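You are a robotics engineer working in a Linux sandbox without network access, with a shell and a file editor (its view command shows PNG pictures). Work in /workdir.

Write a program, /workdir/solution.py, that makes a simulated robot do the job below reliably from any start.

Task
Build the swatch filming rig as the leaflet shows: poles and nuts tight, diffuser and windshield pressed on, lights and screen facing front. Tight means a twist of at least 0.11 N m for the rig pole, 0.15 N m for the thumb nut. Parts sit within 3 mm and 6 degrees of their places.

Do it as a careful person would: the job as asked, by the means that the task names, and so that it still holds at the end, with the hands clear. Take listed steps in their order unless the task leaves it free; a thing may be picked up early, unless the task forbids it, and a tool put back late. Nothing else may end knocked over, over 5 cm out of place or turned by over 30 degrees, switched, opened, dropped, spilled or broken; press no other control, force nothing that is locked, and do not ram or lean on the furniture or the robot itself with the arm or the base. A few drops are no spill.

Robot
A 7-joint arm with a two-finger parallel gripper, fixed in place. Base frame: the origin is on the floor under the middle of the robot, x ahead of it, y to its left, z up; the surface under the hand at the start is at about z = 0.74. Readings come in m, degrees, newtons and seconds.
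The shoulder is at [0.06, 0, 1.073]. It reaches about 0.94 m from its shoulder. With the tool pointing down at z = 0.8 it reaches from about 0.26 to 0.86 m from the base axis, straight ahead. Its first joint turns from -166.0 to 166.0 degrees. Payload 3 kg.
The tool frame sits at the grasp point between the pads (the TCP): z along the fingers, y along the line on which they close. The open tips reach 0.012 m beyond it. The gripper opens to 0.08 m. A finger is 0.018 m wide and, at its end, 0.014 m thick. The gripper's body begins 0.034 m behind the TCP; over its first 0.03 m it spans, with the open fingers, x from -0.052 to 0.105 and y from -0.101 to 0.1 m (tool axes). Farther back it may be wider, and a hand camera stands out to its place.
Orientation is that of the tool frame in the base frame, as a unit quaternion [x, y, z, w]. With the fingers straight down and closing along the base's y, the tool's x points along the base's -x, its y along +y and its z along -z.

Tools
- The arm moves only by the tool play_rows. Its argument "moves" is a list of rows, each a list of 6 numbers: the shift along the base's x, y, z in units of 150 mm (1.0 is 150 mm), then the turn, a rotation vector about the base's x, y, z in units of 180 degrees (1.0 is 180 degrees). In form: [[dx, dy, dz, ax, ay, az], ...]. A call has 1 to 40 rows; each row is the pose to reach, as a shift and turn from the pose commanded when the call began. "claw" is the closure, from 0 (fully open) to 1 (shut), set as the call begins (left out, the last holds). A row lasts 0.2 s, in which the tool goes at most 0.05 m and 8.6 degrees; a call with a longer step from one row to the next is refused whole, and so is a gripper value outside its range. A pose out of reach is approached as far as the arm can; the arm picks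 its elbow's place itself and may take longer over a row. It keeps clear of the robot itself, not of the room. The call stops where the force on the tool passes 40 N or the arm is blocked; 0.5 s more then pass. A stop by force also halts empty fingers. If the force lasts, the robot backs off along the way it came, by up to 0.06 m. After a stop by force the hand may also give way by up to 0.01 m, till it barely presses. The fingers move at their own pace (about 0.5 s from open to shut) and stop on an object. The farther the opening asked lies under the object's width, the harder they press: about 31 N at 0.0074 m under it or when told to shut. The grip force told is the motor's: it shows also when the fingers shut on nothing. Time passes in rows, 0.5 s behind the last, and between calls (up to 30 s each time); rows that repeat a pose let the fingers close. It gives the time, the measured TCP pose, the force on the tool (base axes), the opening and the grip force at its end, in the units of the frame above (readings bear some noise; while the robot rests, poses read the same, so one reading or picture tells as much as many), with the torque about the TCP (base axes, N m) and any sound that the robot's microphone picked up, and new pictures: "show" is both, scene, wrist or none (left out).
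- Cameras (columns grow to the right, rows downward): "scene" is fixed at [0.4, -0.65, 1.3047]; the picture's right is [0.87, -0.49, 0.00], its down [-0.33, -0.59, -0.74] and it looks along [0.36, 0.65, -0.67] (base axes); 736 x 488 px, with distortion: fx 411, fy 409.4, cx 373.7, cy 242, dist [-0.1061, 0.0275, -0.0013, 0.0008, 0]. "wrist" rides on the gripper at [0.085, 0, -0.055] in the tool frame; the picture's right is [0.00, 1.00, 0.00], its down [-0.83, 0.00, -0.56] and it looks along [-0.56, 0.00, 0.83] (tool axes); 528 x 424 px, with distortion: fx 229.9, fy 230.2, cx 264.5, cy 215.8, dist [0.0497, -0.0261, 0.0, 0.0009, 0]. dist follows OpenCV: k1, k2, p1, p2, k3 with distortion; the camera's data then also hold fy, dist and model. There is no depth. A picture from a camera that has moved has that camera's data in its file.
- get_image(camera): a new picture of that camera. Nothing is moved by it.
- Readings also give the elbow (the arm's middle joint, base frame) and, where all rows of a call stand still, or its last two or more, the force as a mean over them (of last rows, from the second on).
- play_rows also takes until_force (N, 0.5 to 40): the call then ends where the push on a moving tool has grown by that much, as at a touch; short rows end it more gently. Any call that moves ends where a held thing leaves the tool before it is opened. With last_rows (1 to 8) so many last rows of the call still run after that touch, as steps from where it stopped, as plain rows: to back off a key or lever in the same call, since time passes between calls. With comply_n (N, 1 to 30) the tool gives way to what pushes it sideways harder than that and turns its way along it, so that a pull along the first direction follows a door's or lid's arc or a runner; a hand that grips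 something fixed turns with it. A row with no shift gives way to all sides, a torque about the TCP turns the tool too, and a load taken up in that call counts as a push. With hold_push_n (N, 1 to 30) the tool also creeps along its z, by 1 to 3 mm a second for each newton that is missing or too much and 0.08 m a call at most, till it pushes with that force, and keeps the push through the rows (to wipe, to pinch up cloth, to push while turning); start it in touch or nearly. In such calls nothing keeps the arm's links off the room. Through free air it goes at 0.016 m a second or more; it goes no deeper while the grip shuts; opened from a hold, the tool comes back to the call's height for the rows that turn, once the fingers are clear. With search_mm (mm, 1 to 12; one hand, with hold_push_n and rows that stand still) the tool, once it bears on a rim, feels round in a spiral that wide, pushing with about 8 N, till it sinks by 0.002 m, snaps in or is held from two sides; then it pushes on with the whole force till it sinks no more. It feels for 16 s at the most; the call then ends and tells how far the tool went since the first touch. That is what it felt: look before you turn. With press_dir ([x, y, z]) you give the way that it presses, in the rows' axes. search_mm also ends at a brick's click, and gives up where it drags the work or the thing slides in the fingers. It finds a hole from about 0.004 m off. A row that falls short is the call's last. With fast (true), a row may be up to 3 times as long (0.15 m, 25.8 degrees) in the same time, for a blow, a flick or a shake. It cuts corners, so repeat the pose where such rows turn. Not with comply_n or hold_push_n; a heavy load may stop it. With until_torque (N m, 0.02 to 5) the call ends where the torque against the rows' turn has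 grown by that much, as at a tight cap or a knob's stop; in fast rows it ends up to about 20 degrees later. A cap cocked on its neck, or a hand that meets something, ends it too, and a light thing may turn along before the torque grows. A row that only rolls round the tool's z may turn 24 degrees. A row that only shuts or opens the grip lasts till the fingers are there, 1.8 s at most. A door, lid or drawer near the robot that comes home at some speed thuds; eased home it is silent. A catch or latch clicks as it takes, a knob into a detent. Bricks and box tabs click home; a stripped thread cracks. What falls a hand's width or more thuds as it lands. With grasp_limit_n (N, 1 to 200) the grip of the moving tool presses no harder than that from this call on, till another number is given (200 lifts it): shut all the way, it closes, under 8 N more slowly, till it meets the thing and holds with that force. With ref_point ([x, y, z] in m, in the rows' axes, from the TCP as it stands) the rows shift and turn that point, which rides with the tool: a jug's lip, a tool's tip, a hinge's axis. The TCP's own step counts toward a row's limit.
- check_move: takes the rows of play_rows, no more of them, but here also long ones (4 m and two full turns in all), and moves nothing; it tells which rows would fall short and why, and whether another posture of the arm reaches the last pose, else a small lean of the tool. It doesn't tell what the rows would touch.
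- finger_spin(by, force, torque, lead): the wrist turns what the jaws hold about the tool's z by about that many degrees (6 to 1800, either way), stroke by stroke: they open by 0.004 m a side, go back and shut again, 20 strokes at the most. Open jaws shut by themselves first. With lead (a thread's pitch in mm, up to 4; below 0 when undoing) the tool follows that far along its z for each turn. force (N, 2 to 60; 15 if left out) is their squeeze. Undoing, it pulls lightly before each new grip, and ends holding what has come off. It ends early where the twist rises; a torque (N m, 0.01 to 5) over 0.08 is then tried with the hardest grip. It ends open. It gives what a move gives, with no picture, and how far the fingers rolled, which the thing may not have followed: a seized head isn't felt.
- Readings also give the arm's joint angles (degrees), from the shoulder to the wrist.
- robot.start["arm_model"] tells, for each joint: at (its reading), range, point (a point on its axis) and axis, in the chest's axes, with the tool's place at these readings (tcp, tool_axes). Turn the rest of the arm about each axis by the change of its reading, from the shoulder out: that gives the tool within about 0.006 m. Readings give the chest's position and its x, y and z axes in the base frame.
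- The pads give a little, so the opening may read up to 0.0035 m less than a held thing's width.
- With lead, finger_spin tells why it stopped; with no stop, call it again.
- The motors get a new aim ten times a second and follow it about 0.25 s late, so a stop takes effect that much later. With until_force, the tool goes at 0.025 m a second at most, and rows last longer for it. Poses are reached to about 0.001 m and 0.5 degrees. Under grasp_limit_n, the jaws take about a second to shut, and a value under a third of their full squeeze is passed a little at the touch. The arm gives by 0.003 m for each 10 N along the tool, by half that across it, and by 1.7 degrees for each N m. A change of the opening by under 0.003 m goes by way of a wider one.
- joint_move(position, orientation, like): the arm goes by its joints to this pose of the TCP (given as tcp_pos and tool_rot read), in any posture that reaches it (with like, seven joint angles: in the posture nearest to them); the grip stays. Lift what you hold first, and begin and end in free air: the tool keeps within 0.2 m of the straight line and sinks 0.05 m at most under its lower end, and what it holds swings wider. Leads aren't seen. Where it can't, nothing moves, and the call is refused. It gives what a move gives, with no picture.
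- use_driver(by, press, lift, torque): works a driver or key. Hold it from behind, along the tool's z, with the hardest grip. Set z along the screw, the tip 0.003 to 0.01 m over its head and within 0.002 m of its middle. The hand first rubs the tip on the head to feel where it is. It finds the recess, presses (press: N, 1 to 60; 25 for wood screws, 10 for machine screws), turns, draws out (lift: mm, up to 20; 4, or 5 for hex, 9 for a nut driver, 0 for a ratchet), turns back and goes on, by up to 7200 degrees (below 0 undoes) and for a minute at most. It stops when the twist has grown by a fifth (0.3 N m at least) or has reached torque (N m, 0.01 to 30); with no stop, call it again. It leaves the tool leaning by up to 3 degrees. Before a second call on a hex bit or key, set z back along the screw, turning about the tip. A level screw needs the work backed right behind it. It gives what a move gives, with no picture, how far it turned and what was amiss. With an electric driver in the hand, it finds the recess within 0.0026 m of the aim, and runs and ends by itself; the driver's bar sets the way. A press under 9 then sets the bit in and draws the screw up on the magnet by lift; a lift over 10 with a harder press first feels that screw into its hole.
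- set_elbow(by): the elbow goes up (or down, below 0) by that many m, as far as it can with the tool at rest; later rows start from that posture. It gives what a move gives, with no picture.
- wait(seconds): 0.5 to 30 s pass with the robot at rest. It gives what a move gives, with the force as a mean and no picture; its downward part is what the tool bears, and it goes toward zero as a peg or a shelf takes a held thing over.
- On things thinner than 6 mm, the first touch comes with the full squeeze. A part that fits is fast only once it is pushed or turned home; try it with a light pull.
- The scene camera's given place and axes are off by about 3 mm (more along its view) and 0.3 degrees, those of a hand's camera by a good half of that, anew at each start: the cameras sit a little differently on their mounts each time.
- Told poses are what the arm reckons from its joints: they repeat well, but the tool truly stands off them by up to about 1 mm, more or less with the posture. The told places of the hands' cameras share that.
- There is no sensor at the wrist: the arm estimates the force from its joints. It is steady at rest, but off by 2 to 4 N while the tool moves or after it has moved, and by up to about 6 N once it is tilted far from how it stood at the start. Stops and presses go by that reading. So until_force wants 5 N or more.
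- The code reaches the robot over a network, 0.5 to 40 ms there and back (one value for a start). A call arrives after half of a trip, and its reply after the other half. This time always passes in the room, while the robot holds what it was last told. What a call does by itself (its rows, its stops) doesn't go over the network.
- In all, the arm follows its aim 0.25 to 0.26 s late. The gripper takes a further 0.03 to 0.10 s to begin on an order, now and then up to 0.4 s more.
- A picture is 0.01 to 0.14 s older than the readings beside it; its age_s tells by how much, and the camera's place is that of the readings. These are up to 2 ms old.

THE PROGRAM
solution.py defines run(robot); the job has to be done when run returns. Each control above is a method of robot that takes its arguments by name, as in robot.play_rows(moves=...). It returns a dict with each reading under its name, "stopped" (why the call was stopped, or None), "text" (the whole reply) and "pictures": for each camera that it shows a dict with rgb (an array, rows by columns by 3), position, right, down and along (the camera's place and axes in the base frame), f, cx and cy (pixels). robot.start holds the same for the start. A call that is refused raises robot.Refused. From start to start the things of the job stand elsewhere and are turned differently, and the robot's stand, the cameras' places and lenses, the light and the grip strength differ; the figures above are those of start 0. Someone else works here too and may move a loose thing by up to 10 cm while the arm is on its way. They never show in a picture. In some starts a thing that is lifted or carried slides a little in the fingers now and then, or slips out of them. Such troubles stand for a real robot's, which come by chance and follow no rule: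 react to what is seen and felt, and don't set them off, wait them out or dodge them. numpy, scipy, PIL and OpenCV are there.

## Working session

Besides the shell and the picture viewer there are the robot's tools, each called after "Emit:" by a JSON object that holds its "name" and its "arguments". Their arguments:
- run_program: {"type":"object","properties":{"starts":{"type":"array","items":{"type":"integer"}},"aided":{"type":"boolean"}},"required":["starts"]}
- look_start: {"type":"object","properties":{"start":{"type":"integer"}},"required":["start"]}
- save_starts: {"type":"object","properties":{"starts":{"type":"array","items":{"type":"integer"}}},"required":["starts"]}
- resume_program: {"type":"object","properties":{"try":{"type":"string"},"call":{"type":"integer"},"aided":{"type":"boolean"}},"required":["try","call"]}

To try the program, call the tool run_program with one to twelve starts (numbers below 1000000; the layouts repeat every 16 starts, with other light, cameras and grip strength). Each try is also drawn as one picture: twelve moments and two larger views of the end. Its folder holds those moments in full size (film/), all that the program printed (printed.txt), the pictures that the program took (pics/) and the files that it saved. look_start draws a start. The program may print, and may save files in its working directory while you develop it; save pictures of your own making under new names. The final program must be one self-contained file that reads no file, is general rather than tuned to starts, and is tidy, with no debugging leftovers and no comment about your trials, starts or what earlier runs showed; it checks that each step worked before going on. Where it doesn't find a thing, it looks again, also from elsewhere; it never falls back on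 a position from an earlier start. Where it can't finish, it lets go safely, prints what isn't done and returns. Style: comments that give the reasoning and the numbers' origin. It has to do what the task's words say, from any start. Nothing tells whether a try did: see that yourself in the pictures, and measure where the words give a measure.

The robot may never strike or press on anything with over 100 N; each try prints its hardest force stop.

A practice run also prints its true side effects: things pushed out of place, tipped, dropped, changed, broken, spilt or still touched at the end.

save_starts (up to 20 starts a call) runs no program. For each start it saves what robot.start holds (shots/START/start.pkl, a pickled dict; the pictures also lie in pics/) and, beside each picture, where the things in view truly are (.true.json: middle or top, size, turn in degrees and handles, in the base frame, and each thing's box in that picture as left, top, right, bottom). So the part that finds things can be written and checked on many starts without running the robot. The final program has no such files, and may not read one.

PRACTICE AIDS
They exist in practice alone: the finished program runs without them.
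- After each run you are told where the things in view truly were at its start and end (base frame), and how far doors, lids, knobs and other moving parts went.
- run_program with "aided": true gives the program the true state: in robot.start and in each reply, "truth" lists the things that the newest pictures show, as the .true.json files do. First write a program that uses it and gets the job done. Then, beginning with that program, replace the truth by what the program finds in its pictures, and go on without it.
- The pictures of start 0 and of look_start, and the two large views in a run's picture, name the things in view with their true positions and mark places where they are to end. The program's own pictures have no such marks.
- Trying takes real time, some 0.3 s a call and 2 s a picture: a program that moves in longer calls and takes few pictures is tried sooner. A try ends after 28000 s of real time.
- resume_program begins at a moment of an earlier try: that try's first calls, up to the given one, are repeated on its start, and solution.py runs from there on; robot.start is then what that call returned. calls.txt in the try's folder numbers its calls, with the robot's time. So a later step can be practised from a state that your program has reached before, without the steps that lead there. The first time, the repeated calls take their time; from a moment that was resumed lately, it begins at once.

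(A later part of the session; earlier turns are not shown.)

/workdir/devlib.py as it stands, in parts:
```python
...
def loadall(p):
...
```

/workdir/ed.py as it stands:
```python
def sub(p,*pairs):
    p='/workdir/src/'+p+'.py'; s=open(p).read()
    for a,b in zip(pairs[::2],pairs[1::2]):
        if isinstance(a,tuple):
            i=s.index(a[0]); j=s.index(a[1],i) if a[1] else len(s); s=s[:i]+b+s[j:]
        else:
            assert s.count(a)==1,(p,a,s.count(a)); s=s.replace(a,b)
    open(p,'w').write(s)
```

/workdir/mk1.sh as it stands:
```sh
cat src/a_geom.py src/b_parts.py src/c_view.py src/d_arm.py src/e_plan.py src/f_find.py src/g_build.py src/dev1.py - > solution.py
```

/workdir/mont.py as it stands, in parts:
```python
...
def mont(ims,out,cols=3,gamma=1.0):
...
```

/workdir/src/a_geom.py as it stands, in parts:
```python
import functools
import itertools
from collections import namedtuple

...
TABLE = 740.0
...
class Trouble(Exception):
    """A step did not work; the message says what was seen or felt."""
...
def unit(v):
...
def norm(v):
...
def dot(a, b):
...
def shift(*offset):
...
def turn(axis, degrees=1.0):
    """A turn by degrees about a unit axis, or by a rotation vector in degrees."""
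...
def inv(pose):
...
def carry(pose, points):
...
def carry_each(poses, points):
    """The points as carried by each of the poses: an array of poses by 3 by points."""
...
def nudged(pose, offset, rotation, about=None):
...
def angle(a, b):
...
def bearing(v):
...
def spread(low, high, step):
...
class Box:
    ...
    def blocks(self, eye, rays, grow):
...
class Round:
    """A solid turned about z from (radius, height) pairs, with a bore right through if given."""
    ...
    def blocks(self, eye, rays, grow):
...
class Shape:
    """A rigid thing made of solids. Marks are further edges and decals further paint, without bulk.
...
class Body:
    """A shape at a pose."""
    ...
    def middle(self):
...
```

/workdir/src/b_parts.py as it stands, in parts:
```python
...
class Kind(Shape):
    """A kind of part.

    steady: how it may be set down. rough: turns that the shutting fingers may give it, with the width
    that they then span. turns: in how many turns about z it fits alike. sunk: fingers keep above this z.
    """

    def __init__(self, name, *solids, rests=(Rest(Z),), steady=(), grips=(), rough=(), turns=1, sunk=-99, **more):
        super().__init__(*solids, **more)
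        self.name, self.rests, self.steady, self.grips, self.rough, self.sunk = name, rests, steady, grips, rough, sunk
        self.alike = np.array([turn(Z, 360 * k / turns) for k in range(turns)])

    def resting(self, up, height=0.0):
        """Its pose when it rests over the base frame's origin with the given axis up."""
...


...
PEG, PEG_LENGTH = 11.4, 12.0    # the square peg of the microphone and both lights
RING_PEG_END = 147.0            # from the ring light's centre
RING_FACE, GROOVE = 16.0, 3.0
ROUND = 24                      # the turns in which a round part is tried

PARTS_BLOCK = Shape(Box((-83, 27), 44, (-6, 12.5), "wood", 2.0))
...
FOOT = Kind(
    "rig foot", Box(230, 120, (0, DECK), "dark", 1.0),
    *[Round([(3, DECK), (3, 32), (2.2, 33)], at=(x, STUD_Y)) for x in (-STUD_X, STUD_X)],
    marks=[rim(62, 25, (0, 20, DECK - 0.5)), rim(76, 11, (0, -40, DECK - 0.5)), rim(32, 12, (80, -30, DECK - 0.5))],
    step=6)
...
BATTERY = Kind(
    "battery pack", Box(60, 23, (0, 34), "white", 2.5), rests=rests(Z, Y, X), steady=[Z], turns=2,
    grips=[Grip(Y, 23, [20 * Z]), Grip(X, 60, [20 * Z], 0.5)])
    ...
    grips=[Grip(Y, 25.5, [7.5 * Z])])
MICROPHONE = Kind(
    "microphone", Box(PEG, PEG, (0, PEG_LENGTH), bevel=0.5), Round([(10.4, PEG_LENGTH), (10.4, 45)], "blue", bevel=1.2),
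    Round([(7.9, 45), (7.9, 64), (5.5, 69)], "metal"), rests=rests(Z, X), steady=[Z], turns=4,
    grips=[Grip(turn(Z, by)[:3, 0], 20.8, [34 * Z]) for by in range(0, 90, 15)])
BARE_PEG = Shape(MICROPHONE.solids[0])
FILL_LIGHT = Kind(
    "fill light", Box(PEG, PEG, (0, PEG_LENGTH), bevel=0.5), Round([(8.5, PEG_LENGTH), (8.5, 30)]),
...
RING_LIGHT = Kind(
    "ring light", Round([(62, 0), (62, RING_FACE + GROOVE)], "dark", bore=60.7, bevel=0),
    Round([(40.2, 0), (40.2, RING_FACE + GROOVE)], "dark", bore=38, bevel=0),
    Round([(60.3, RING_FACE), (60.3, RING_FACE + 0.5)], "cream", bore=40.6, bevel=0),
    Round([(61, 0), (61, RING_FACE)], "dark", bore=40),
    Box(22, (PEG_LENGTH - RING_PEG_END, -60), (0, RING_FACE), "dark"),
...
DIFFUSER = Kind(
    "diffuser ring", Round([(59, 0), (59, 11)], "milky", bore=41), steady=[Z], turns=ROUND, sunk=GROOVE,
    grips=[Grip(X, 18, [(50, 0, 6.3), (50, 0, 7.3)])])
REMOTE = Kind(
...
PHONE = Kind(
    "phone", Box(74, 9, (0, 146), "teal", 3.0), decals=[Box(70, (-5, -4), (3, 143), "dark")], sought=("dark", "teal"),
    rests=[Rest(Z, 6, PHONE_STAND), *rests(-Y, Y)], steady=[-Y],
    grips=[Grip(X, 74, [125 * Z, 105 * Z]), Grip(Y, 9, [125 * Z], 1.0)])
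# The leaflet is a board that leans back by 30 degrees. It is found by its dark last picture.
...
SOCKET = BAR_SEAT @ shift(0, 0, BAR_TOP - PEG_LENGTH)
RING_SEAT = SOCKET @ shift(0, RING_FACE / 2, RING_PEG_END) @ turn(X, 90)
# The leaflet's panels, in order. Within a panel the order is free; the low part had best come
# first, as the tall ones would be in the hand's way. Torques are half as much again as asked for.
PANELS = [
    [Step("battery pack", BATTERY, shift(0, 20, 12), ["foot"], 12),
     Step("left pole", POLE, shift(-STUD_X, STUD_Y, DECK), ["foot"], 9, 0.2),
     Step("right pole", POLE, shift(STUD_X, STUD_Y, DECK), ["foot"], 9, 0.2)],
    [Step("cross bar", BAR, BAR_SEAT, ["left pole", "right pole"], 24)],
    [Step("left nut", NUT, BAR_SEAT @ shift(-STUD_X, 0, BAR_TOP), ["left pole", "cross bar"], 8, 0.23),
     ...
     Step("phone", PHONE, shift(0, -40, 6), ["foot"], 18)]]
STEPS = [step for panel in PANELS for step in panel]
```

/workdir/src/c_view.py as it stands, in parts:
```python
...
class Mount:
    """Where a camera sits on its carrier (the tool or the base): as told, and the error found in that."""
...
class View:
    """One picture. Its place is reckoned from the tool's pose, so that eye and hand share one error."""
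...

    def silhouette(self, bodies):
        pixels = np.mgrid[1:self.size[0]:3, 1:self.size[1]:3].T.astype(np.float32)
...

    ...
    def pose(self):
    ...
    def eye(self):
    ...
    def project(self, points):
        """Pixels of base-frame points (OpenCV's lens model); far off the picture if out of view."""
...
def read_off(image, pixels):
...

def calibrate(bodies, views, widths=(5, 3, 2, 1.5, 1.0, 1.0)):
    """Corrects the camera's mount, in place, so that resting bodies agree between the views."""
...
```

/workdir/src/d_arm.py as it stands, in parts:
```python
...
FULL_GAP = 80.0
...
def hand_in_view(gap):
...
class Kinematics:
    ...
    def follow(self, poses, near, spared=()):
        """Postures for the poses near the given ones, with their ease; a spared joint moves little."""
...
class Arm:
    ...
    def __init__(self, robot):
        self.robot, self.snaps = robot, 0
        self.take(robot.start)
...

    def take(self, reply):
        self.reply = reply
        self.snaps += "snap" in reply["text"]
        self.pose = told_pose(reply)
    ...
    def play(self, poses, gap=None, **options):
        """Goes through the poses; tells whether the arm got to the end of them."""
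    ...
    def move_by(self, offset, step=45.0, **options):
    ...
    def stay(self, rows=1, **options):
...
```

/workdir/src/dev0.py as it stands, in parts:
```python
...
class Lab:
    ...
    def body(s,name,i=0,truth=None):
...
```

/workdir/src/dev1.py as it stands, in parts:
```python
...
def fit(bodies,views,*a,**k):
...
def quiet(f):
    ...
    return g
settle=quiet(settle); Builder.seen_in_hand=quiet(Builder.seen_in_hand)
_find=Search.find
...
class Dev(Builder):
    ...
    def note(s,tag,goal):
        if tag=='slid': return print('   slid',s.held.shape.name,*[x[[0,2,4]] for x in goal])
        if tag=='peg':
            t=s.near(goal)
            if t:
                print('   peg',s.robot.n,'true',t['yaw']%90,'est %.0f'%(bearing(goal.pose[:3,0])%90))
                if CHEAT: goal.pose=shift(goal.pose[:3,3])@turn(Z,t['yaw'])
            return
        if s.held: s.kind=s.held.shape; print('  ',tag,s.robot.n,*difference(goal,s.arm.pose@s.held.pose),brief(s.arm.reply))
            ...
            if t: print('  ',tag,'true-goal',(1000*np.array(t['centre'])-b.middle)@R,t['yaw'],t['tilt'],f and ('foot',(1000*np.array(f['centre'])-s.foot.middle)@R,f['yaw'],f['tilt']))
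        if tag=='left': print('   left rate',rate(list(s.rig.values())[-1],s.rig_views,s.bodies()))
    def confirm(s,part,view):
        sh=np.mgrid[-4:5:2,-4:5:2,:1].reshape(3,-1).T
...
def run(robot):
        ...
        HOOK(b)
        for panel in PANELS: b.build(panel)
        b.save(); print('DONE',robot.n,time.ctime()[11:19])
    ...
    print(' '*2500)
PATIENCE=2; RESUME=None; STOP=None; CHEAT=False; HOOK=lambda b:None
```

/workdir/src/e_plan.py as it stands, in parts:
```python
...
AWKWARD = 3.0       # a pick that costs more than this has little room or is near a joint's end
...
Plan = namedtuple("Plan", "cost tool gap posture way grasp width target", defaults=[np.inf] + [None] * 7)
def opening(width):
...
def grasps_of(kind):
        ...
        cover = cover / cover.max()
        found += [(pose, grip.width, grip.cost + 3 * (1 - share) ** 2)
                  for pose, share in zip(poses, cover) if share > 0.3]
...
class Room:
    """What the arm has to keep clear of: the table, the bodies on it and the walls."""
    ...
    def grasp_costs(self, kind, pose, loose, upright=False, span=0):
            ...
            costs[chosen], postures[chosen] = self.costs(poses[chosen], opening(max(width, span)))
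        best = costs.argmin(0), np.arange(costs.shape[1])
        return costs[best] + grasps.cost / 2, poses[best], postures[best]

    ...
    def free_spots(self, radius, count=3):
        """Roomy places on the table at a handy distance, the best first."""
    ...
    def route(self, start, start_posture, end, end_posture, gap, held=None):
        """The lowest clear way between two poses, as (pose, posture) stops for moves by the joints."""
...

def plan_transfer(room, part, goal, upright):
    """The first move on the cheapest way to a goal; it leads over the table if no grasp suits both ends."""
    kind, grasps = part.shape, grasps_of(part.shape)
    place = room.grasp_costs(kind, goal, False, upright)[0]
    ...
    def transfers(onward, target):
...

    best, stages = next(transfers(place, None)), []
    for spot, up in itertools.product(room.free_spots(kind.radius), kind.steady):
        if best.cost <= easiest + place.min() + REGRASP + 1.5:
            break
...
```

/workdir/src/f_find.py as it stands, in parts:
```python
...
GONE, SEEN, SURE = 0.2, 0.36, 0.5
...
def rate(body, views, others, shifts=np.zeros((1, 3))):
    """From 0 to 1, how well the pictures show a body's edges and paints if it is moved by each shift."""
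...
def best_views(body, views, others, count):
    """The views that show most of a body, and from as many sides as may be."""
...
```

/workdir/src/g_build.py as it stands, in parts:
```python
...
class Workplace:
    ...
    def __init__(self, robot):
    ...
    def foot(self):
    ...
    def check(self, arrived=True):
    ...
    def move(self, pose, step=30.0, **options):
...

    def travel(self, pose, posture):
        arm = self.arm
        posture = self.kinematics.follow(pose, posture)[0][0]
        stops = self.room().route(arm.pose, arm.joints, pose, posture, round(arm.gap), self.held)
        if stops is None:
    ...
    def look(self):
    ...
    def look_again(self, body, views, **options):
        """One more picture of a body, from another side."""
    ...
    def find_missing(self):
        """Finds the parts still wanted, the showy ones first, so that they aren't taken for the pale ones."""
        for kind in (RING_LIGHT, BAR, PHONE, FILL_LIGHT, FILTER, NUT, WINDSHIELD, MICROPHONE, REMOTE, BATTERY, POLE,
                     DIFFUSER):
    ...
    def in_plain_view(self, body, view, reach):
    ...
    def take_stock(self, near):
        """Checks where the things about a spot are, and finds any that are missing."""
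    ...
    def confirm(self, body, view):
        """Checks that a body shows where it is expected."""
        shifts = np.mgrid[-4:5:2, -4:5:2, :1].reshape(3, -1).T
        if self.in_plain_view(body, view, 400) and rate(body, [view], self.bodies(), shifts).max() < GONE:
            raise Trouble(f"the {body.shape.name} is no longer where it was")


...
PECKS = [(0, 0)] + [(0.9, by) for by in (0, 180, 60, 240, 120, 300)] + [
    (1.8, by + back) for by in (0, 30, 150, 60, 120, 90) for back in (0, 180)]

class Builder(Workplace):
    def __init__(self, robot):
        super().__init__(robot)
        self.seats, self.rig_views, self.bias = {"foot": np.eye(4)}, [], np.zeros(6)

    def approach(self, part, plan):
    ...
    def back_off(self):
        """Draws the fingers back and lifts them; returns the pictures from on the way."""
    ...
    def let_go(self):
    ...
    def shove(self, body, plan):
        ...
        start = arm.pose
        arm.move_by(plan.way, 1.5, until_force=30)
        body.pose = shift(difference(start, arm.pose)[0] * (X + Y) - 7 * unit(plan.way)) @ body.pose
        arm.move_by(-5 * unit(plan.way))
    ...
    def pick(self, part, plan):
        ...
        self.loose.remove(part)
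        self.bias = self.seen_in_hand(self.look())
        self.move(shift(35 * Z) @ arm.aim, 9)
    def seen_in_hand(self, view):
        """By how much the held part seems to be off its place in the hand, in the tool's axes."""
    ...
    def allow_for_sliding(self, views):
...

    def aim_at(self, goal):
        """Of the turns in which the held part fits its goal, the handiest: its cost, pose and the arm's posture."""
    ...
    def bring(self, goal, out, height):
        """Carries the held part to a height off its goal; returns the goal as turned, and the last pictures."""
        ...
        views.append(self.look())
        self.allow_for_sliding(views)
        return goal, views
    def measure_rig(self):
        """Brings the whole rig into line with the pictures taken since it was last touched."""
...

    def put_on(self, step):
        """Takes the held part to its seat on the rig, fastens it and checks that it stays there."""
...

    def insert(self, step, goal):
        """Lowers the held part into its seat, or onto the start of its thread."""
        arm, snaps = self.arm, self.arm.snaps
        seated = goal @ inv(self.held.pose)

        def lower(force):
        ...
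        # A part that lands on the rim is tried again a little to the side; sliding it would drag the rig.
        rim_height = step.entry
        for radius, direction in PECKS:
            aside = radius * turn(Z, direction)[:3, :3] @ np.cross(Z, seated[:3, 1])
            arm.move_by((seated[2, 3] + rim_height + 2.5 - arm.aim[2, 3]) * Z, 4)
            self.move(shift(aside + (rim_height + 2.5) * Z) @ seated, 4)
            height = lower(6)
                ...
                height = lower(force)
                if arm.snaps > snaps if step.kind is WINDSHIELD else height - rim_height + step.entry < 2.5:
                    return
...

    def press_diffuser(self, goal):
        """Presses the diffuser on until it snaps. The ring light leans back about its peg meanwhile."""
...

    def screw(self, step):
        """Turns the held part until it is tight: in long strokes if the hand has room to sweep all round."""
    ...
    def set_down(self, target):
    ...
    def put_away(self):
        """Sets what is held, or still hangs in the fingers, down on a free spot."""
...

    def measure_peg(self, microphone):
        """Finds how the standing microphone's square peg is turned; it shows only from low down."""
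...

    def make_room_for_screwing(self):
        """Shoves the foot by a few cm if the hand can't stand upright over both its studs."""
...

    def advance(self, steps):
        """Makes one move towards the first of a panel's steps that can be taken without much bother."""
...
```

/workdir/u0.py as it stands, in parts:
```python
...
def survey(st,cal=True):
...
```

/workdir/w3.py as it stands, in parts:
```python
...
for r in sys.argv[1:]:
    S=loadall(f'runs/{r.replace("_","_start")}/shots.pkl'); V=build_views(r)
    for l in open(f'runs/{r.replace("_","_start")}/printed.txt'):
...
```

```bash
cd /workdir && cat > w4.py <<'E'
from u0 import *
def peg_turn(H,V):
    yaws=np.arange(-44,46,2); sc=[]
    run=spread(-5,5,.5)[:,None]; h=PEG/2-0.2
    pts=np.r_[h*X+run*Y,(h-.1)*(X+Y)+(run+6)*Z]; dirs=np.repeat([Y,Z],len(run),0)
    shifts=np.mgrid[-2:2.1:.5,-2:2.1:.5].reshape(2,-1).T
    v=V[0]; ims=[cv2.GaussianBlur(w.rgb.mean(2),None,.7)**.5 for w in V]
    for yaw in yaws:
        P=H@turn(Z,yaw)@MICROPHONE.alike
        a,b=[carry_each(P,p).transpose(0,2,1) for p in(pts,pts+dirs)]
        seen=~Body(MICROPHONE,P[0]).blocks(v.eye,a+1.0*unit(v.eye-a),-0.4)&~Body(Shape(MICROPHONE.solids[1]),H).blocks(v.eye,a,0.8)
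        px=v.project(a); n=unit(v.project(b)-px)[...,::-1]*[1,-1]
        tot=0
        for im in ims:
            g=[read_off(im,(px+s*n+shifts[:,None,None]).astype(np.float32)) for s in(-.7,.7)]
            g=((g[0]-g[1])*seen).reshape(len(shifts),8,-1)
            g=g/np.sqrt(g**2+0.03**2)
            tot=tot+np.abs(g.sum(2))@np.tile([1,WV],4)
        sc.append(tot/(seen.reshape(8,-1).sum(1)@np.tile([1,WV],4)+1)**.5*np.exp(-(shifts**2).sum(1)/40))
    sc=np.array(sc); k,j=np.unravel_index(sc.argmax(),sc.shape)
    return yaws[k],shifts[j],sc.max(1)[::3].round().astype(int)
for r in sys.argv[1:] or '012_2 015_2 020_31 020_34 012_13 015_13 015_4'.split():
    S=[c for c in loadall(f'runs/{r.replace("_","_start")}/shots.pkl') if c.get('held') and c['held'][0]=='MICROPHONE']
    V=[]
    for c in S[:3]:
        m=Mount(c,c['tool']); m.told=c['mount']; v=View(c,m,np.eye(4),[Body(hand_in_view(round(c['gap'])),np.eye(4)),]); V.append(v)
    t=[t for t in S[2]['truth'] if t['name']=='microphone']; P=S[2]['tool']@S[2]['held'][1]
    err=(t[0]['yaw']-bearing(P[:3,0])+45)%90-45 if t else None
    H=S[0]['held'][1]; body=Body(Shape(*MICROPHONE.solids[1:]),H)
    mv=fit([body],V,(1,.5,1,.2,1,.2)); H=body.pose
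    for WV in (0,.3,1): print(r,WV,'true %.0f'%err,*peg_turn(H,V))
E
python3 w4.py
```

```text
012_2 0 true -0 0 [0. 1.] [ 8  8  7  8  8  9 10 12 12 11  9  9  8  8  8]
012_2 0.3 true -0 0 [0. 1.] [ 8  8  8  8  9 11 11 13 13 12 11 10  9  9  8]
012_2 1 true -0 -2 [0. 1.] [ 8  8  8  8 11 13 15 17 16 15 14 12 10 10 10]
015_2 0 true -1 0 [0. 1.] [ 8  7  7  8  8 10 11 12 12 11 10  8  8  8  8]
015_2 0.3 true -1 -2 [0. 1.] [ 8  7  8  8  9 11 13 14 14 13 11 10  9  9  9]
015_2 1 true -1 -2 [0. 1.] [ 8  8  8  9 11 14 16 17 17 16 14 12 10 10 10]
020_31 0 true 0 6 [ 1.  -0.5] [10  9 10 14 14 15 16 16 16 16 15 13 12 12 11]
020_31 0.3 true 0 2 [0.  0.5] [10 10 11 14 15 15 16 17 17 16 14 13 13 12 11]
020_31 1 true 0 2 [-0.5  0.5] [11 11 13 16 16 17 17 19 19 18 14 13 13 13 12]
020_34 0 true -0 -4 [0. 1.] [ 7  6  7  9 12 14 16 16 15 13 12 11  9  7  7]
020_34 0.3 true -0 -4 [0. 1.] [ 7  7  7  9 12 15 17 17 16 15 13 11 10  8  8]
020_34 1 true -0 -4 [0. 1.] [ 8  8  9 11 13 16 19 20 19 18 15 13 12 11 10]
012_13 0 true -0 -18 [ 0.  -0.5] [6 6 6 7 7 7 6 7 7 5 5 5 6 6 6]
012_13 0.3 true -0 -18 [ 0.  -0.5] [6 6 6 7 8 8 7 8 7 6 6 5 6 6 6]
012_13 1 true -0 -16 [-1.5 -0.5] [7 7 7 8 9 9 9 9 8 6 6 6 6 7 7]
015_13 0 true -0 -14 [-0.5  0. ] [5 6 5 7 8 9 8 8 7 6 6 6 6 6 5]
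015_13 0.3 true -0 -14 [-0.5  0. ] [6 6 6 7 9 9 9 8 8 7 6 6 6 6 6]
015_13 1 true -0 -18 [-1.  0.] [ 7  7  7  9 10 11 10  9  8  7  7  6  7  7  7]
015_4 0 true -1 -22 [-0.5  1. ] [4 3 4 4 3 3 2 0 2 2 2 3 3 3 3]
015_4 0.3 true -1 -22 [0. 1.] [4 3 4 4 3 3 2 0 2 2 3 4 4 3 3]
015_4 1 true -1 -22 [0. 1.] [4 4 4 4 3 4 2 0 2 3 3 4 4 4 4]
```

```bash
cd /workdir && cat > w5.py <<'E'
from u0 import *
B,bo,cl,K=state('020_27:114')
bat=[b for b in B if b.shape is BATTERY][0]
B2,bo2,cl2,K2=state('020_35:49')
mont([plan_view(B,bo,cl,half=480,s=.6)[...,::-1],plan_view(B,bo,cl,bat.middle,200,1.44)[...,::-1]],'pics/a.png',2)
for b in B:
    if norm(b.middle-bat.middle)<250: print(NAME[id(b.shape)],b.middle.round(),round(bearing(b.pose[:3,0])))
E
python3 w5.py
```

```text
PHONE [ 729. -311.  819.] -90
FILL_LIGHT [ 612. -246.  781.] -99
FILTER [ 685. -202.  769.] 87
REMOTE [ 661. -312.  765.] 84
BATTERY [ 837. -312.  757.] 99
PHONE_STAND [ 729. -311.  753.] -90
PARTS_BLOCK [ 618. -218.  749.] -99
FILTER_HOLDER [ 685. -202.  750.] 87
```

View /workdir/pics/a.png

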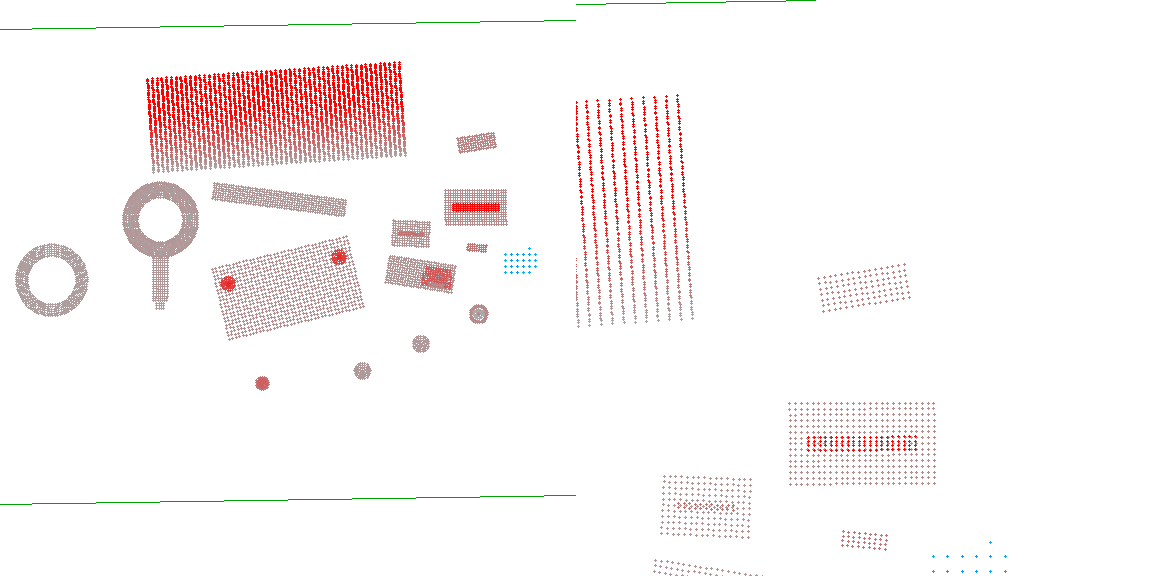

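```bash
cd /workdir && cp -r src /tmp/src_bak1 && cat > /tmp/e1.py <<'E'
from ed import sub
sub('b_parts',
'''    that they then span. turns: in how many turns about z it fits alike. sunk: fingers keep above this z.
''','''    that they then span. turns: in how many turns about z it fits alike. sunk: fingers keep above this z.
    dislike: what a grasp costs extra, given the tool's pose in the part's frame.
''',
'''turns=1, sunk=-99, **more):
        super().__init__(*solids, **more)
        self.name, self.rests, self.steady, self.grips, self.rough, self.sunk = name, rests, steady, grips, rough, sunk
''','''turns=1, sunk=-99,
                 dislike=lambda tool: 0, **more):
        super().__init__(*solids, **more)
        self.name, self.rests, self.steady, self.grips, self.rough = name, rests, steady, grips, rough
        self.sunk, self.dislike = sunk, dislike
''',
'''MICROPHONE = Kind(''','''# How the microphone's peg is turned is seen in the hand, unless the camera leans over its head.
MICROPHONE = Kind(''',
'''for by in range(0, 90, 15)])
BARE_PEG = Shape(MICROPHONE.solids[0])
''','''for by in range(0, 90, 15)],
    dislike=lambda tool: 8 * (tool[2, 0] > 0.01))
''',
'''(50, 0, 7.3)])])''','''(50, 0, 7.3)])], dislike=lambda tool: angle(tool[:3, 2], -Z) / 4)''',
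'''[125 * Z, 105 * Z])''','''[125 * Z, 105 * Z, 80 * Z])''',
'''RING_FACE, GROOVE = 16.0, 3.0
''','''RING_FACE, GROOVE = 16.0, 3.0
DIFFUSER_RADIUS = 59.0
''',
'''Round([(59, 0), (59, 11)], "milky", bore=41), steady=[Z], turns=ROUND, sunk=GROOVE,
    grips''','''Round([(DIFFUSER_RADIUS, 0), (DIFFUSER_RADIUS, 11)], "milky", bore=41), steady=[Z], turns=ROUND,
    sunk=GROOVE, grips''',
'''SOCKET @ shift(0, RING_FACE / 2, RING_PEG_END) @ turn(X, 90)
''','''SOCKET @ shift(0, RING_FACE / 2, RING_PEG_END) @ turn(X, 90)
RING_LEAN = 8.5                 # how far the ring light can lean in its socket and still rest there
''')
sub('e_plan',
'''grip.cost + 3 * (1 - share) ** 2)''','''grip.cost + kind.dislike(pose) + 3 * (1 - share) ** 2)''',
'''        best = costs.argmin(0), np.arange(costs.shape[1])
''','''        # A part that is held far from its middle may swivel between the pads.
        costs += np.abs(np.cross(poses[..., :3, 3] - carry(pose, kind.middle), poses[..., :3, 1])[..., 2]) / 60
        best = costs.argmin(0), np.arange(costs.shape[1])
''',
'''def plan_transfer(room, part, goal, upright):
    """The first move on the cheapest way to a goal; it leads over the table if no grasp suits both ends."""
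''','''def plan_transfer(room, part, goal, upright, spots=None):
    """The first move on the cheapest way to a goal.

    The way leads over the table if no grasp suits both ends, or if spots are given for that.
    """
''',
'''    best, stages = next(transfers(place, None)), []
    for spot, up in itertools.product(room.free_spots(kind.radius), kind.steady):
''','''    best, stages = next(transfers(place, None)) if spots is None else Plan(), []
    for spot, up in itertools.product(room.free_spots(kind.radius) if spots is None else spots, kind.steady):
''')
sub('c_view',
'''def calibrate(''','''def peg_turn(microphone, views):
    """By how much the microphone's square peg is turned, in pictures taken from one place.

    The peg is small and shiny, so steps either way count, and all may be off by 2 pixels.
    """
    view, run, half = views[0], spread(-5, 5, 0.5)[:, None], PEG / 2 - 0.2
    points, along = np.r_[half * X + run * Y, half * (X + Y) + (run + 6) * Z], np.repeat([Y, Z], len(run), 0)
    images = [np.sqrt(cv2.GaussianBlur(view.rgb.mean(2), None, 0.7)) for view in views]
    moves = np.mgrid[-2:2.1:0.5, -2:2.1:0.5].reshape(2, -1).T.astype(np.float32)
    barrel = Body(Shape(MICROPHONE.solids[1]), microphone.pose)

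    def score(by):
        sides = microphone.pose @ turn(Z, by) @ MICROPHONE.alike
        here, on = (carry_each(sides, these).transpose(0, 2, 1) for these in (points, points + along))
        hidden = Body(MICROPHONE, sides[0]).blocks(view.eye, here + unit(view.eye - here), -0.4)
        seen = ~hidden & ~barrel.blocks(view.eye, here, 0.8)
        pixels = view.project(here) + moves[:, None, None]
        across = unit(view.project(on) - view.project(here))[..., ::-1] * np.float32([0.7, -0.7])
        steps = seen * [read_off(image, pixels + across) - read_off(image, pixels - across) for image in images]
        edges = (steps / np.hypot(steps, 0.03)).reshape(len(images), len(moves), 8, -1).sum(3)
        return (np.abs(edges).sum((0, 2)) * np.exp(-dot(moves, moves) / 40)).max() / np.sqrt(seen.sum() + 1)

    return max(range(-44, 46, 2), key=score)


def calibrate(''',
'''    def silhouette(self, bodies):''','''    def from_hand(self):
        """The same picture placed in the tool's frame, in which a held part keeps still."""
        view = copy.copy(self)
        view.carrier, view.covers = np.eye(4), [Body(self.covers[0].shape, np.eye(4))]
        return view

    def silhouette(self, bodies):''')
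sub('a_geom','import functools','import copy\nimport functools')
sub('g_build',
'''        if self.in_plain_view(body, view, 400) and rate(body, [view], self.bodies(), shifts).max() < GONE:
            raise Trouble(f"the {body.shape.name} is no longer where it was")
''','''        if self.in_plain_view(body, view, 400):
            rating, turned = (rate(Body(body.shape, nudged(body.pose, 0, by * Z, body.middle)), [view],
                                   self.bodies(body), shifts).max() for by in (0, 180))
            if rating < max(GONE, turned / 1.3):
                raise Trouble(f"the {body.shape.name} doesn't show as it was thought to stand")

    def lean_on_rig(self, name, views):
        """How a part leans on the rig, as a turn about its own axes. One that doesn't show there is given up."""
        part, views = self.rig[name], list(views)
        leans = [0 * Z] + [RING_LEAN * axis for axis in (X, -X, Z, -Z) if part.shape is RING_LIGHT]
        group = [body for body in self.rig.values() if body is part or body.shape is DIFFUSER and leans[1:]]
        others = self.bodies(*group)

        def rating(lean, shown):
            bodies = [Body(body.shape, leaning(part.pose, lean) @ inv(part.pose) @ body.pose) for body in group]
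            fit(bodies, shown, (1.5,) * 6, others)
            return rate(bodies[0], shown, others + bodies)[0]

        shown = best_views(part, [view for view in views if norm(view.eye - part.middle) < 450], others, 3)
        for looks in range(3):
            ratings = [rating(lean, shown) for lean in leans]
            self.note("on", (name, ratings, len(shown)))
            if max(ratings) > GONE:
                return leans[np.argmax(ratings)]
            views.append(self.look_again(part, views))
            shown = views[-looks - 1:]
        self.rig = {name: body for name, body in self.rig.items() if body not in group}
        raise Trouble(f"the {name} isn't in its place")
''',
'''

class Builder(Workplace):''','''

def leaning(ring, lean):
    """The ring light's pose once it has tipped about its peg."""
    lever = (RING_PEG_END - PEG_LENGTH / 2) * Y
    return ring @ shift(-lever) @ turn(lean) @ shift(lever)


class Builder(Workplace):''',
'''        self.seats, self.rig_views, self.bias = {"foot": np.eye(4)}, [], np.zeros(6)
''','''        self.seats, self.rig_views, self.hand_views, self.laid_aside = {"foot": np.eye(4)}, [], [], []
''',
('''        self.bias = self.seen_in_hand(self.look())''','''    def aim_at('''),
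'''        self.hand_views = [self.look().from_hand()]
        self.move(shift(35 * Z) @ arm.aim, 9)
        if part.shape is MICROPHONE:
            self.measure_held([self.look()])

    def measure_held(self, views):
        """Allows for any slide in the fingers, and for how the microphone's peg is turned."""
        held, views = self.held, [view.from_hand() for view in views]
        self.note("slid", views)
        self.hand_views += views
        if held.shape is MICROPHONE:
            upper = Body(Shape(*MICROPHONE.solids[1:]), held.pose)
            fit([upper], self.hand_views, (1, 0.5, 1, 0.2, 1, 0.2))
            held.pose = held.pose @ turn(Z, peg_turn(upper, self.hand_views))
            self.note("peg", Body(MICROPHONE, self.arm.pose @ held.pose))

''',
'''self.allow_for_sliding(views)''','''self.measure_held(views)''',
('''    def put_on(self''','''    def insert('''),
'''    def goal_of(self, step):
        # The diffuser is brought before the ring light, clear of the groove.
        return self.foot.pose @ step.seat @ shift(8 * (step.kind is DIFFUSER) * Z)

    def put_on(self, step):
        """Takes the held part to its seat on the rig, fastens it and checks that it stays there."""
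        out = -self.foot.pose[:3, 1] if step.kind is DIFFUSER else Z
        goal, views = self.bring(self.goal_of(step), out, step.entry + 12)
        seat = inv(self.foot.pose) @ goal
        self.confirm(self.foot, views[0])
        self.rig_views += views
        self.measure_rig()
        guides = [self.rig[name] for name in step.guides]
        fit(guides, self.rig_views, (0.5, 0.5, 0.1, 0, 0, 0.5), self.bodies(), widths=(1.5, 1.2, 1))
        goal = guides[0].pose @ inv(self.seats[step.guides[0]]) @ seat
        if step.kind is DIFFUSER:
            self.hang_diffuser(goal)
            return self.press_diffuser()
        try:
            self.insert(step, goal)
        except Trouble:
            self.arm.move_by((step.entry + 15) * Z, 4)
            raise
        if step.torque:
            self.screw(step)
        self.rig_views = self.let_go()
        self.rig[step.name], self.seats[step.name] = Body(step.kind, goal), seat
        self.rig_views.append(self.look_again(self.rig[step.name], self.rig_views))
        self.measure_rig()
        self.note("left", goal)
        self.lean_on_rig(step.name, self.rig_views)

''',
'''        rim_height = step.entry
        for radius, direction in PECKS:
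''','''        rim_height, tries = step.entry, [(*peck, 0) for peck in PECKS]
        if step.kind is MICROPHONE:
            # Its peg goes in if it is turned right to about 7 degrees.
            tries[7:7] = [(0, 0, twist) for twist in (17, -17, 25, -25)]
            tries[1:1] = [(0, 0, twist) for twist in (8, -8)]
        for radius, direction, twist in tries:
''',
'''self.move(shift(aside + (rim_height + 2.5) * Z) @ seated, 4)''','''self.move(nudged(seated, aside + (rim_height + 2.5) * Z, twist * Z, goal[:3, 3]), 4)''',
('''    def press_diffuser(''','''    def screw('''),
'''    def hang_diffuser(self, before):
        """Leans the ring light back with the diffuser, and leaves that standing in its groove.

        It can't be pressed home so: the ring light tips at 1 N, and the catch takes 3 N.
        """
        arm, ring = self.arm, self.rig["ring light"].pose
        # Leant a little beyond its rest, the ring light presses back on the diffuser.
        lower_edge = leaning(ring, -(RING_LEAN + 1.5) * X) @ shift(0, -DIFFUSER_RADIUS, RING_FACE + 0.5)
        hold = shift(DIFFUSER_RADIUS * Y) @ turn(Z, bearing((inv(ring) @ before)[:3, 0])) @ inv(self.held.pose)

        def tool(height, tilt):
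            return lower_edge @ shift(height * Y) @ turn(X, tilt) @ hold

        # The lower edge goes in first and is let down till it bears, which centres it in the groove.
        self.move(shift(3 * Z) @ before @ inv(self.held.pose), 3)
        self.move(tool(3, 8), 1.2)
        arm.move(tool(-7, 8), 0.8, until_force=5)
        height = (inv(lower_edge) @ arm.pose @ inv(hold))[1, 3]
        self.note("down", before)
        if not arm.reply["stopped"]:
            arm.move_by(50 * ring[:3, 2] + 8 * Z, 3)
            raise Trouble("the diffuser didn't catch in the groove")
        arm.play([tool(height + 0.3, tilt) for tilt in spread(0, 8, 0.5)[::-1]])
        self.held = None
        arm.stay(3, gap=opening(self.width))
        arm.move_by(30 * ring[:3, 2], 4)

    def press_diffuser(self):
        """Pinches the diffuser and the ring light together until the catch is heard."""
        for side in (0, 35, -35):
            gap = self.right_ring(-RING_LEAN * X * (side == 0), side)
            if self.arm.snaps > self.snaps_before:
                self.rig["diffuser"] = Body(DIFFUSER, self.rig["ring light"].pose @ shift(RING_FACE * Z))
                return
            if gap < RING_FACE + GROOVE + 2:
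                raise Trouble("the diffuser has fallen off the ring light")
        raise Trouble("the diffuser didn't snap on")

    def right_ring(self, lean, side=0):
        """Pinches the ring light's rim from above, stands it upright and seats it; returns the width pinched."""
        arm, ring = self.arm, self.rig["ring light"]
        upright, gap = ring.pose, 45
        both = [body for body in self.rig.values() if body.shape in (RING_LIGHT, DIFFUSER)]
        round_by, flips = np.array(list(itertools.product(range(-60, 61, 15), (0, 180)))).T
        grasps = np.array([turn(Z, by) @ shift(0, 52, 14) @ turn(X, 90) @ turn(Z, flip) for by, flip in zip(round_by, flips)])
        costs, postures = self.room(*both).costs(leaning(upright, lean) @ grasps, gap)
        best = (costs + np.abs(round_by - side) / 30).argmin()
        if np.isinf(costs[best]):
            raise Trouble("the hand can't get at the ring light's rim")
        path = [leaning(upright, share * lean) @ grasps[best] for share in np.linspace(1, 0, 18)]
        arm.stay(gap=gap)
        self.travel(path[0] @ shift(-60 * Z), postures[best], Body(RING_LIGHT, leaning(upright, lean)))
        try:
            self.move(path[0], 5)
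            arm.stay(2, gap=0, grasp_limit_n=60)
            width = arm.gap
            self.check(arm.play(path))
            arm.move_by(-6 * Z, 1, until_force=6)
        finally:
            arm.stay(2, gap=gap)
            self.rig_views = self.back_off()
        return width

''',
'''    def travel(self, pose, posture):
        arm = self.arm
        posture = self.kinematics.follow(pose, posture)[0][0]
        stops = self.room().route(''','''    def travel(self, pose, posture, *shunned):
        arm, room = self.arm, Room(self.kinematics, [*self.bodies(), *shunned], self.borders, self.clutter)
        posture = self.kinematics.follow(pose, posture)[0][0]
        stops = room.route(''',
'''        arm, snaps = self.arm, self.arm.snaps
        seated = goal @ inv(self.held.pose)
''','''        arm, seated = self.arm, goal @ inv(self.held.pose)
''',
'''arm.snaps > snaps if''','''arm.snapped if''',
'''self.arm.snaps > self.snaps_before''','''self.arm.snapped''',
'''        self.hand_views = [self.look().from_hand()]
''','''        self.hand_views, arm.snapped = [self.look().from_hand()], False
''',
('''    def measure_peg(''','''    def make_room_for_screwing'''),'',
('''        arm.move_by(plan.way, 1.5''','''        body.pose = shift(diff'''),
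'''        for _ in range(4):
            # A heavy thing may judder, which stops the arm.
            if arm.move(shift(plan.way) @ start, 1.5, until_force=30):
                break
''',
('''    def advance(''',None),
'''    def clear_way(self, step, part):
        """Lays aside the neighbour that keeps the hand from a part or its place."""
        goal, options = self.goal_of(step), [(Plan(), None)]
        for other in self.loose:
            near = min(norm(other.middle - spot) for spot in (part.middle, goal[:3, 3])) < 150 + other.shape.radius
            if near and other is not part and other.shape not in self.laid_aside:
                onward = plan_transfer(self.room(part, other), part, goal, bool(step.torque)).cost
                if np.isfinite(onward):
                    its = next(its for its in STEPS if its.kind is other.shape and its.name not in self.rig)
                    plan = plan_transfer(self.room(other), other, self.goal_of(its), bool(its.torque),
                                         self.room().free_spots(other.shape.radius))
                    options.append((plan._replace(cost=plan.cost + onward), other))
        plan, other = min(options, key=lambda option: option[0].cost)
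        if np.isinf(plan.cost):
            raise Trouble(f"the hand can't get at the {step.name} or its place")
        self.laid_aside.append(other.shape)
        return plan, other

    def advance(self, steps):
        """Makes one move towards the first of a panel's steps that can be taken without much bother."""
        options = []
        for step in steps:
            options += [(plan_transfer(self.room(part), part, self.goal_of(step), bool(step.torque)), step, part)
                        for part in self.loose if part.shape is step.kind]
            plan, chosen, part = min(options, key=lambda option: option[0].cost)
            if plan.cost < 5 * AWKWARD:
                break
        if np.isinf(plan.cost):
            plan, part = self.clear_way(chosen, part)
        if plan.way is not None:
            return self.shove(part, plan)
        self.pick(part, plan)
        return self.put_on(chosen) if plan.target is None else self.set_down(plan.target)

    def inspect(self, views):
        """Checks that all that was put on the rig is still there, and that the ring light stands upright."""
        for name in [name for name in self.rig if name not in ("foot", "diffuser")]:
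            lean = self.lean_on_rig(name, views)
            if lean.any():
                self.right_ring(lean)
                raise Trouble("the ring light was leaning")

    def recover(self):
        """Frees the hand and finds out how things stand now."""
        near, self.rig_views = self.arm.pose[:3, 3], []
        if self.held:
            self.put_away()
        self.arm.stay(gap=FULL_GAP)
        self.take_stock(near)
        self.inspect(self.views)

    def steps_left(self):
        return [step for step in STEPS if step.name not in self.rig]

    def build(self):
        """Works through the leaflet; gives up after several failures with no part gained in between."""
        failures, troubled = Counter(), False
        for _ in range(8 * len(STEPS)):
            try:
                if troubled:
                    self.recover()
                troubled, left = False, self.steps_left()
                if not left:
                    for name in ("foot", "cross bar", "ring light"):
                        self.rig_views.append(self.look_again(self.rig[name], self.rig_views or self.views))
                    return self.inspect(self.rig_views)
                if len(left) == len(STEPS):
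                    self.make_room_for_screwing()
                self.advance([step for step in left if PANEL_OF[step.name] == PANEL_OF[left[0].name]])
            except Trouble as trouble:
                failures[len(self.rig)] += 1
                if failures[len(self.rig)] > 6:
                    raise
                print(f"Trying again: {trouble}.")
                troubled = True
        raise Trouble("the work doesn't get on")

    def give_up(self):
        """Leaves nothing in the hand: a part that fits nowhere is let go as low as the hand can sink."""
        if self.held:
            try:
                self.put_away()
            except Trouble:
                self.arm.move_by((TABLE + 15 - self.arm.aim[2, 3]) * Z, 4, until_force=6)
                self.let_go()


def run(robot):
    builder = Builder(robot)
    try:
        builder.survey()
        builder.build()
        print("The rig is built.")
    except (Trouble, robot.Refused) as trouble:
        left = ", ".join(step.name for step in builder.steps_left()) or "the last check"
        print(f"Stopping, as {trouble}. Not done: {left}.")
        builder.give_up()
''')
sub('a_geom','import namedtuple','import Counter, namedtuple')
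sub('b_parts','''for step in panel]
''','''for step in panel]
PANEL_OF = {step.name: number for number, panel in enumerate(PANELS) for step in panel}
''')
sub('d_arm','self.robot, self.snaps = robot, 0','self.robot, self.snapped = robot, False','self.snaps += "snap"','self.snapped |= "snap"')
sub('dev1','; Builder.seen_in_hand=quiet(Builder.seen_in_hand)','; Builder.lean_on_rig=quiet(Builder.lean_on_rig)',
"""        if tag=='slid': return print('   slid',s.held.shape.name,*[x[[0,2,4]] for x in goal])
""","""        if tag=='slid': return
        if tag=='on': return print('   on rig',s.robot.n,goal[0],np.array(goal[1]),goal[2])
""",
"""                if CHEAT: goal.pose=shift(goal.pose[:3,3])@turn(Z,t['yaw'])
""","",
"""        if tag=='left': print('   left rate',rate(list(s.rig.values())[-1],s.rig_views,s.bodies()))
""","",
"for panel in PANELS: b.build(panel)","b.build()",
"PATIENCE=2","PATIENCE=4")
E
PYTHONPATH=. python3 /tmp/e1.py && cat > w5.py <<'E'
from u0 import *
B,bo,cl,K=state('020_27:114')
g=lambda k:[b for b in B if b.shape is k][0]; bat,ph,foot=g(BATTERY),g(PHONE),g(FOOT)
R=lambda *w:Room(K,[b for b in B if b not in w],bo,cl)
p=plan_transfer(R(bat,ph),bat,foot.pose@STEPS[0].seat,False); print(p.cost,p.way,p.target)
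sp=R().free_spots(PHONE.radius); print(sp)
p=plan_transfer(R(ph),ph,foot.pose@STEPS[-1].seat,False,sp); print(p.cost,p.tool,p.target)
ph.pose=p.target
p=plan_transfer(R(ph),ph,foot.pose@STEPS[-1].seat,False); print(p.cost,p.tool,p.target)
E
python3 w5.py
```

```text
9.873003029390192 None [[   1.    0.    0.  400.]
 [   0.    1.    0. -440.]
 [   0.    0.    1.  740.]
 [   0.    0.    0.    1.]]
[array([ 400., -440.]), array([420., 420.]), array([460., 300.])]
19.61663153831328 [[ -0.    -1.     0.     0.  ]
 [ -0.38   0.     0.92 -11.27]
 [ -0.92  -0.    -0.38 126.15]
 [  0.     0.     0.     1.  ]] [[   1.     0.     0.   400. ]
 [   0.     0.     1.  -513. ]
 [   0.    -1.     0.   744.5]
 [   0.     0.     0.     1. ]]
3.9086519131775637 [[  0.     1.     0.     0.  ]
 [  0.13   0.     0.99 -11.47]
 [  0.99   0.    -0.13 105.39]
 [  0.     0.     0.     1.  ]] None
```

```bash
cd /workdir && sh mk1.sh </dev/null && python3 -m pyflakes solution.py 2>&1 | head; python3 -c "import solution"
```

```text
python3.13: No module named pyflakes
```

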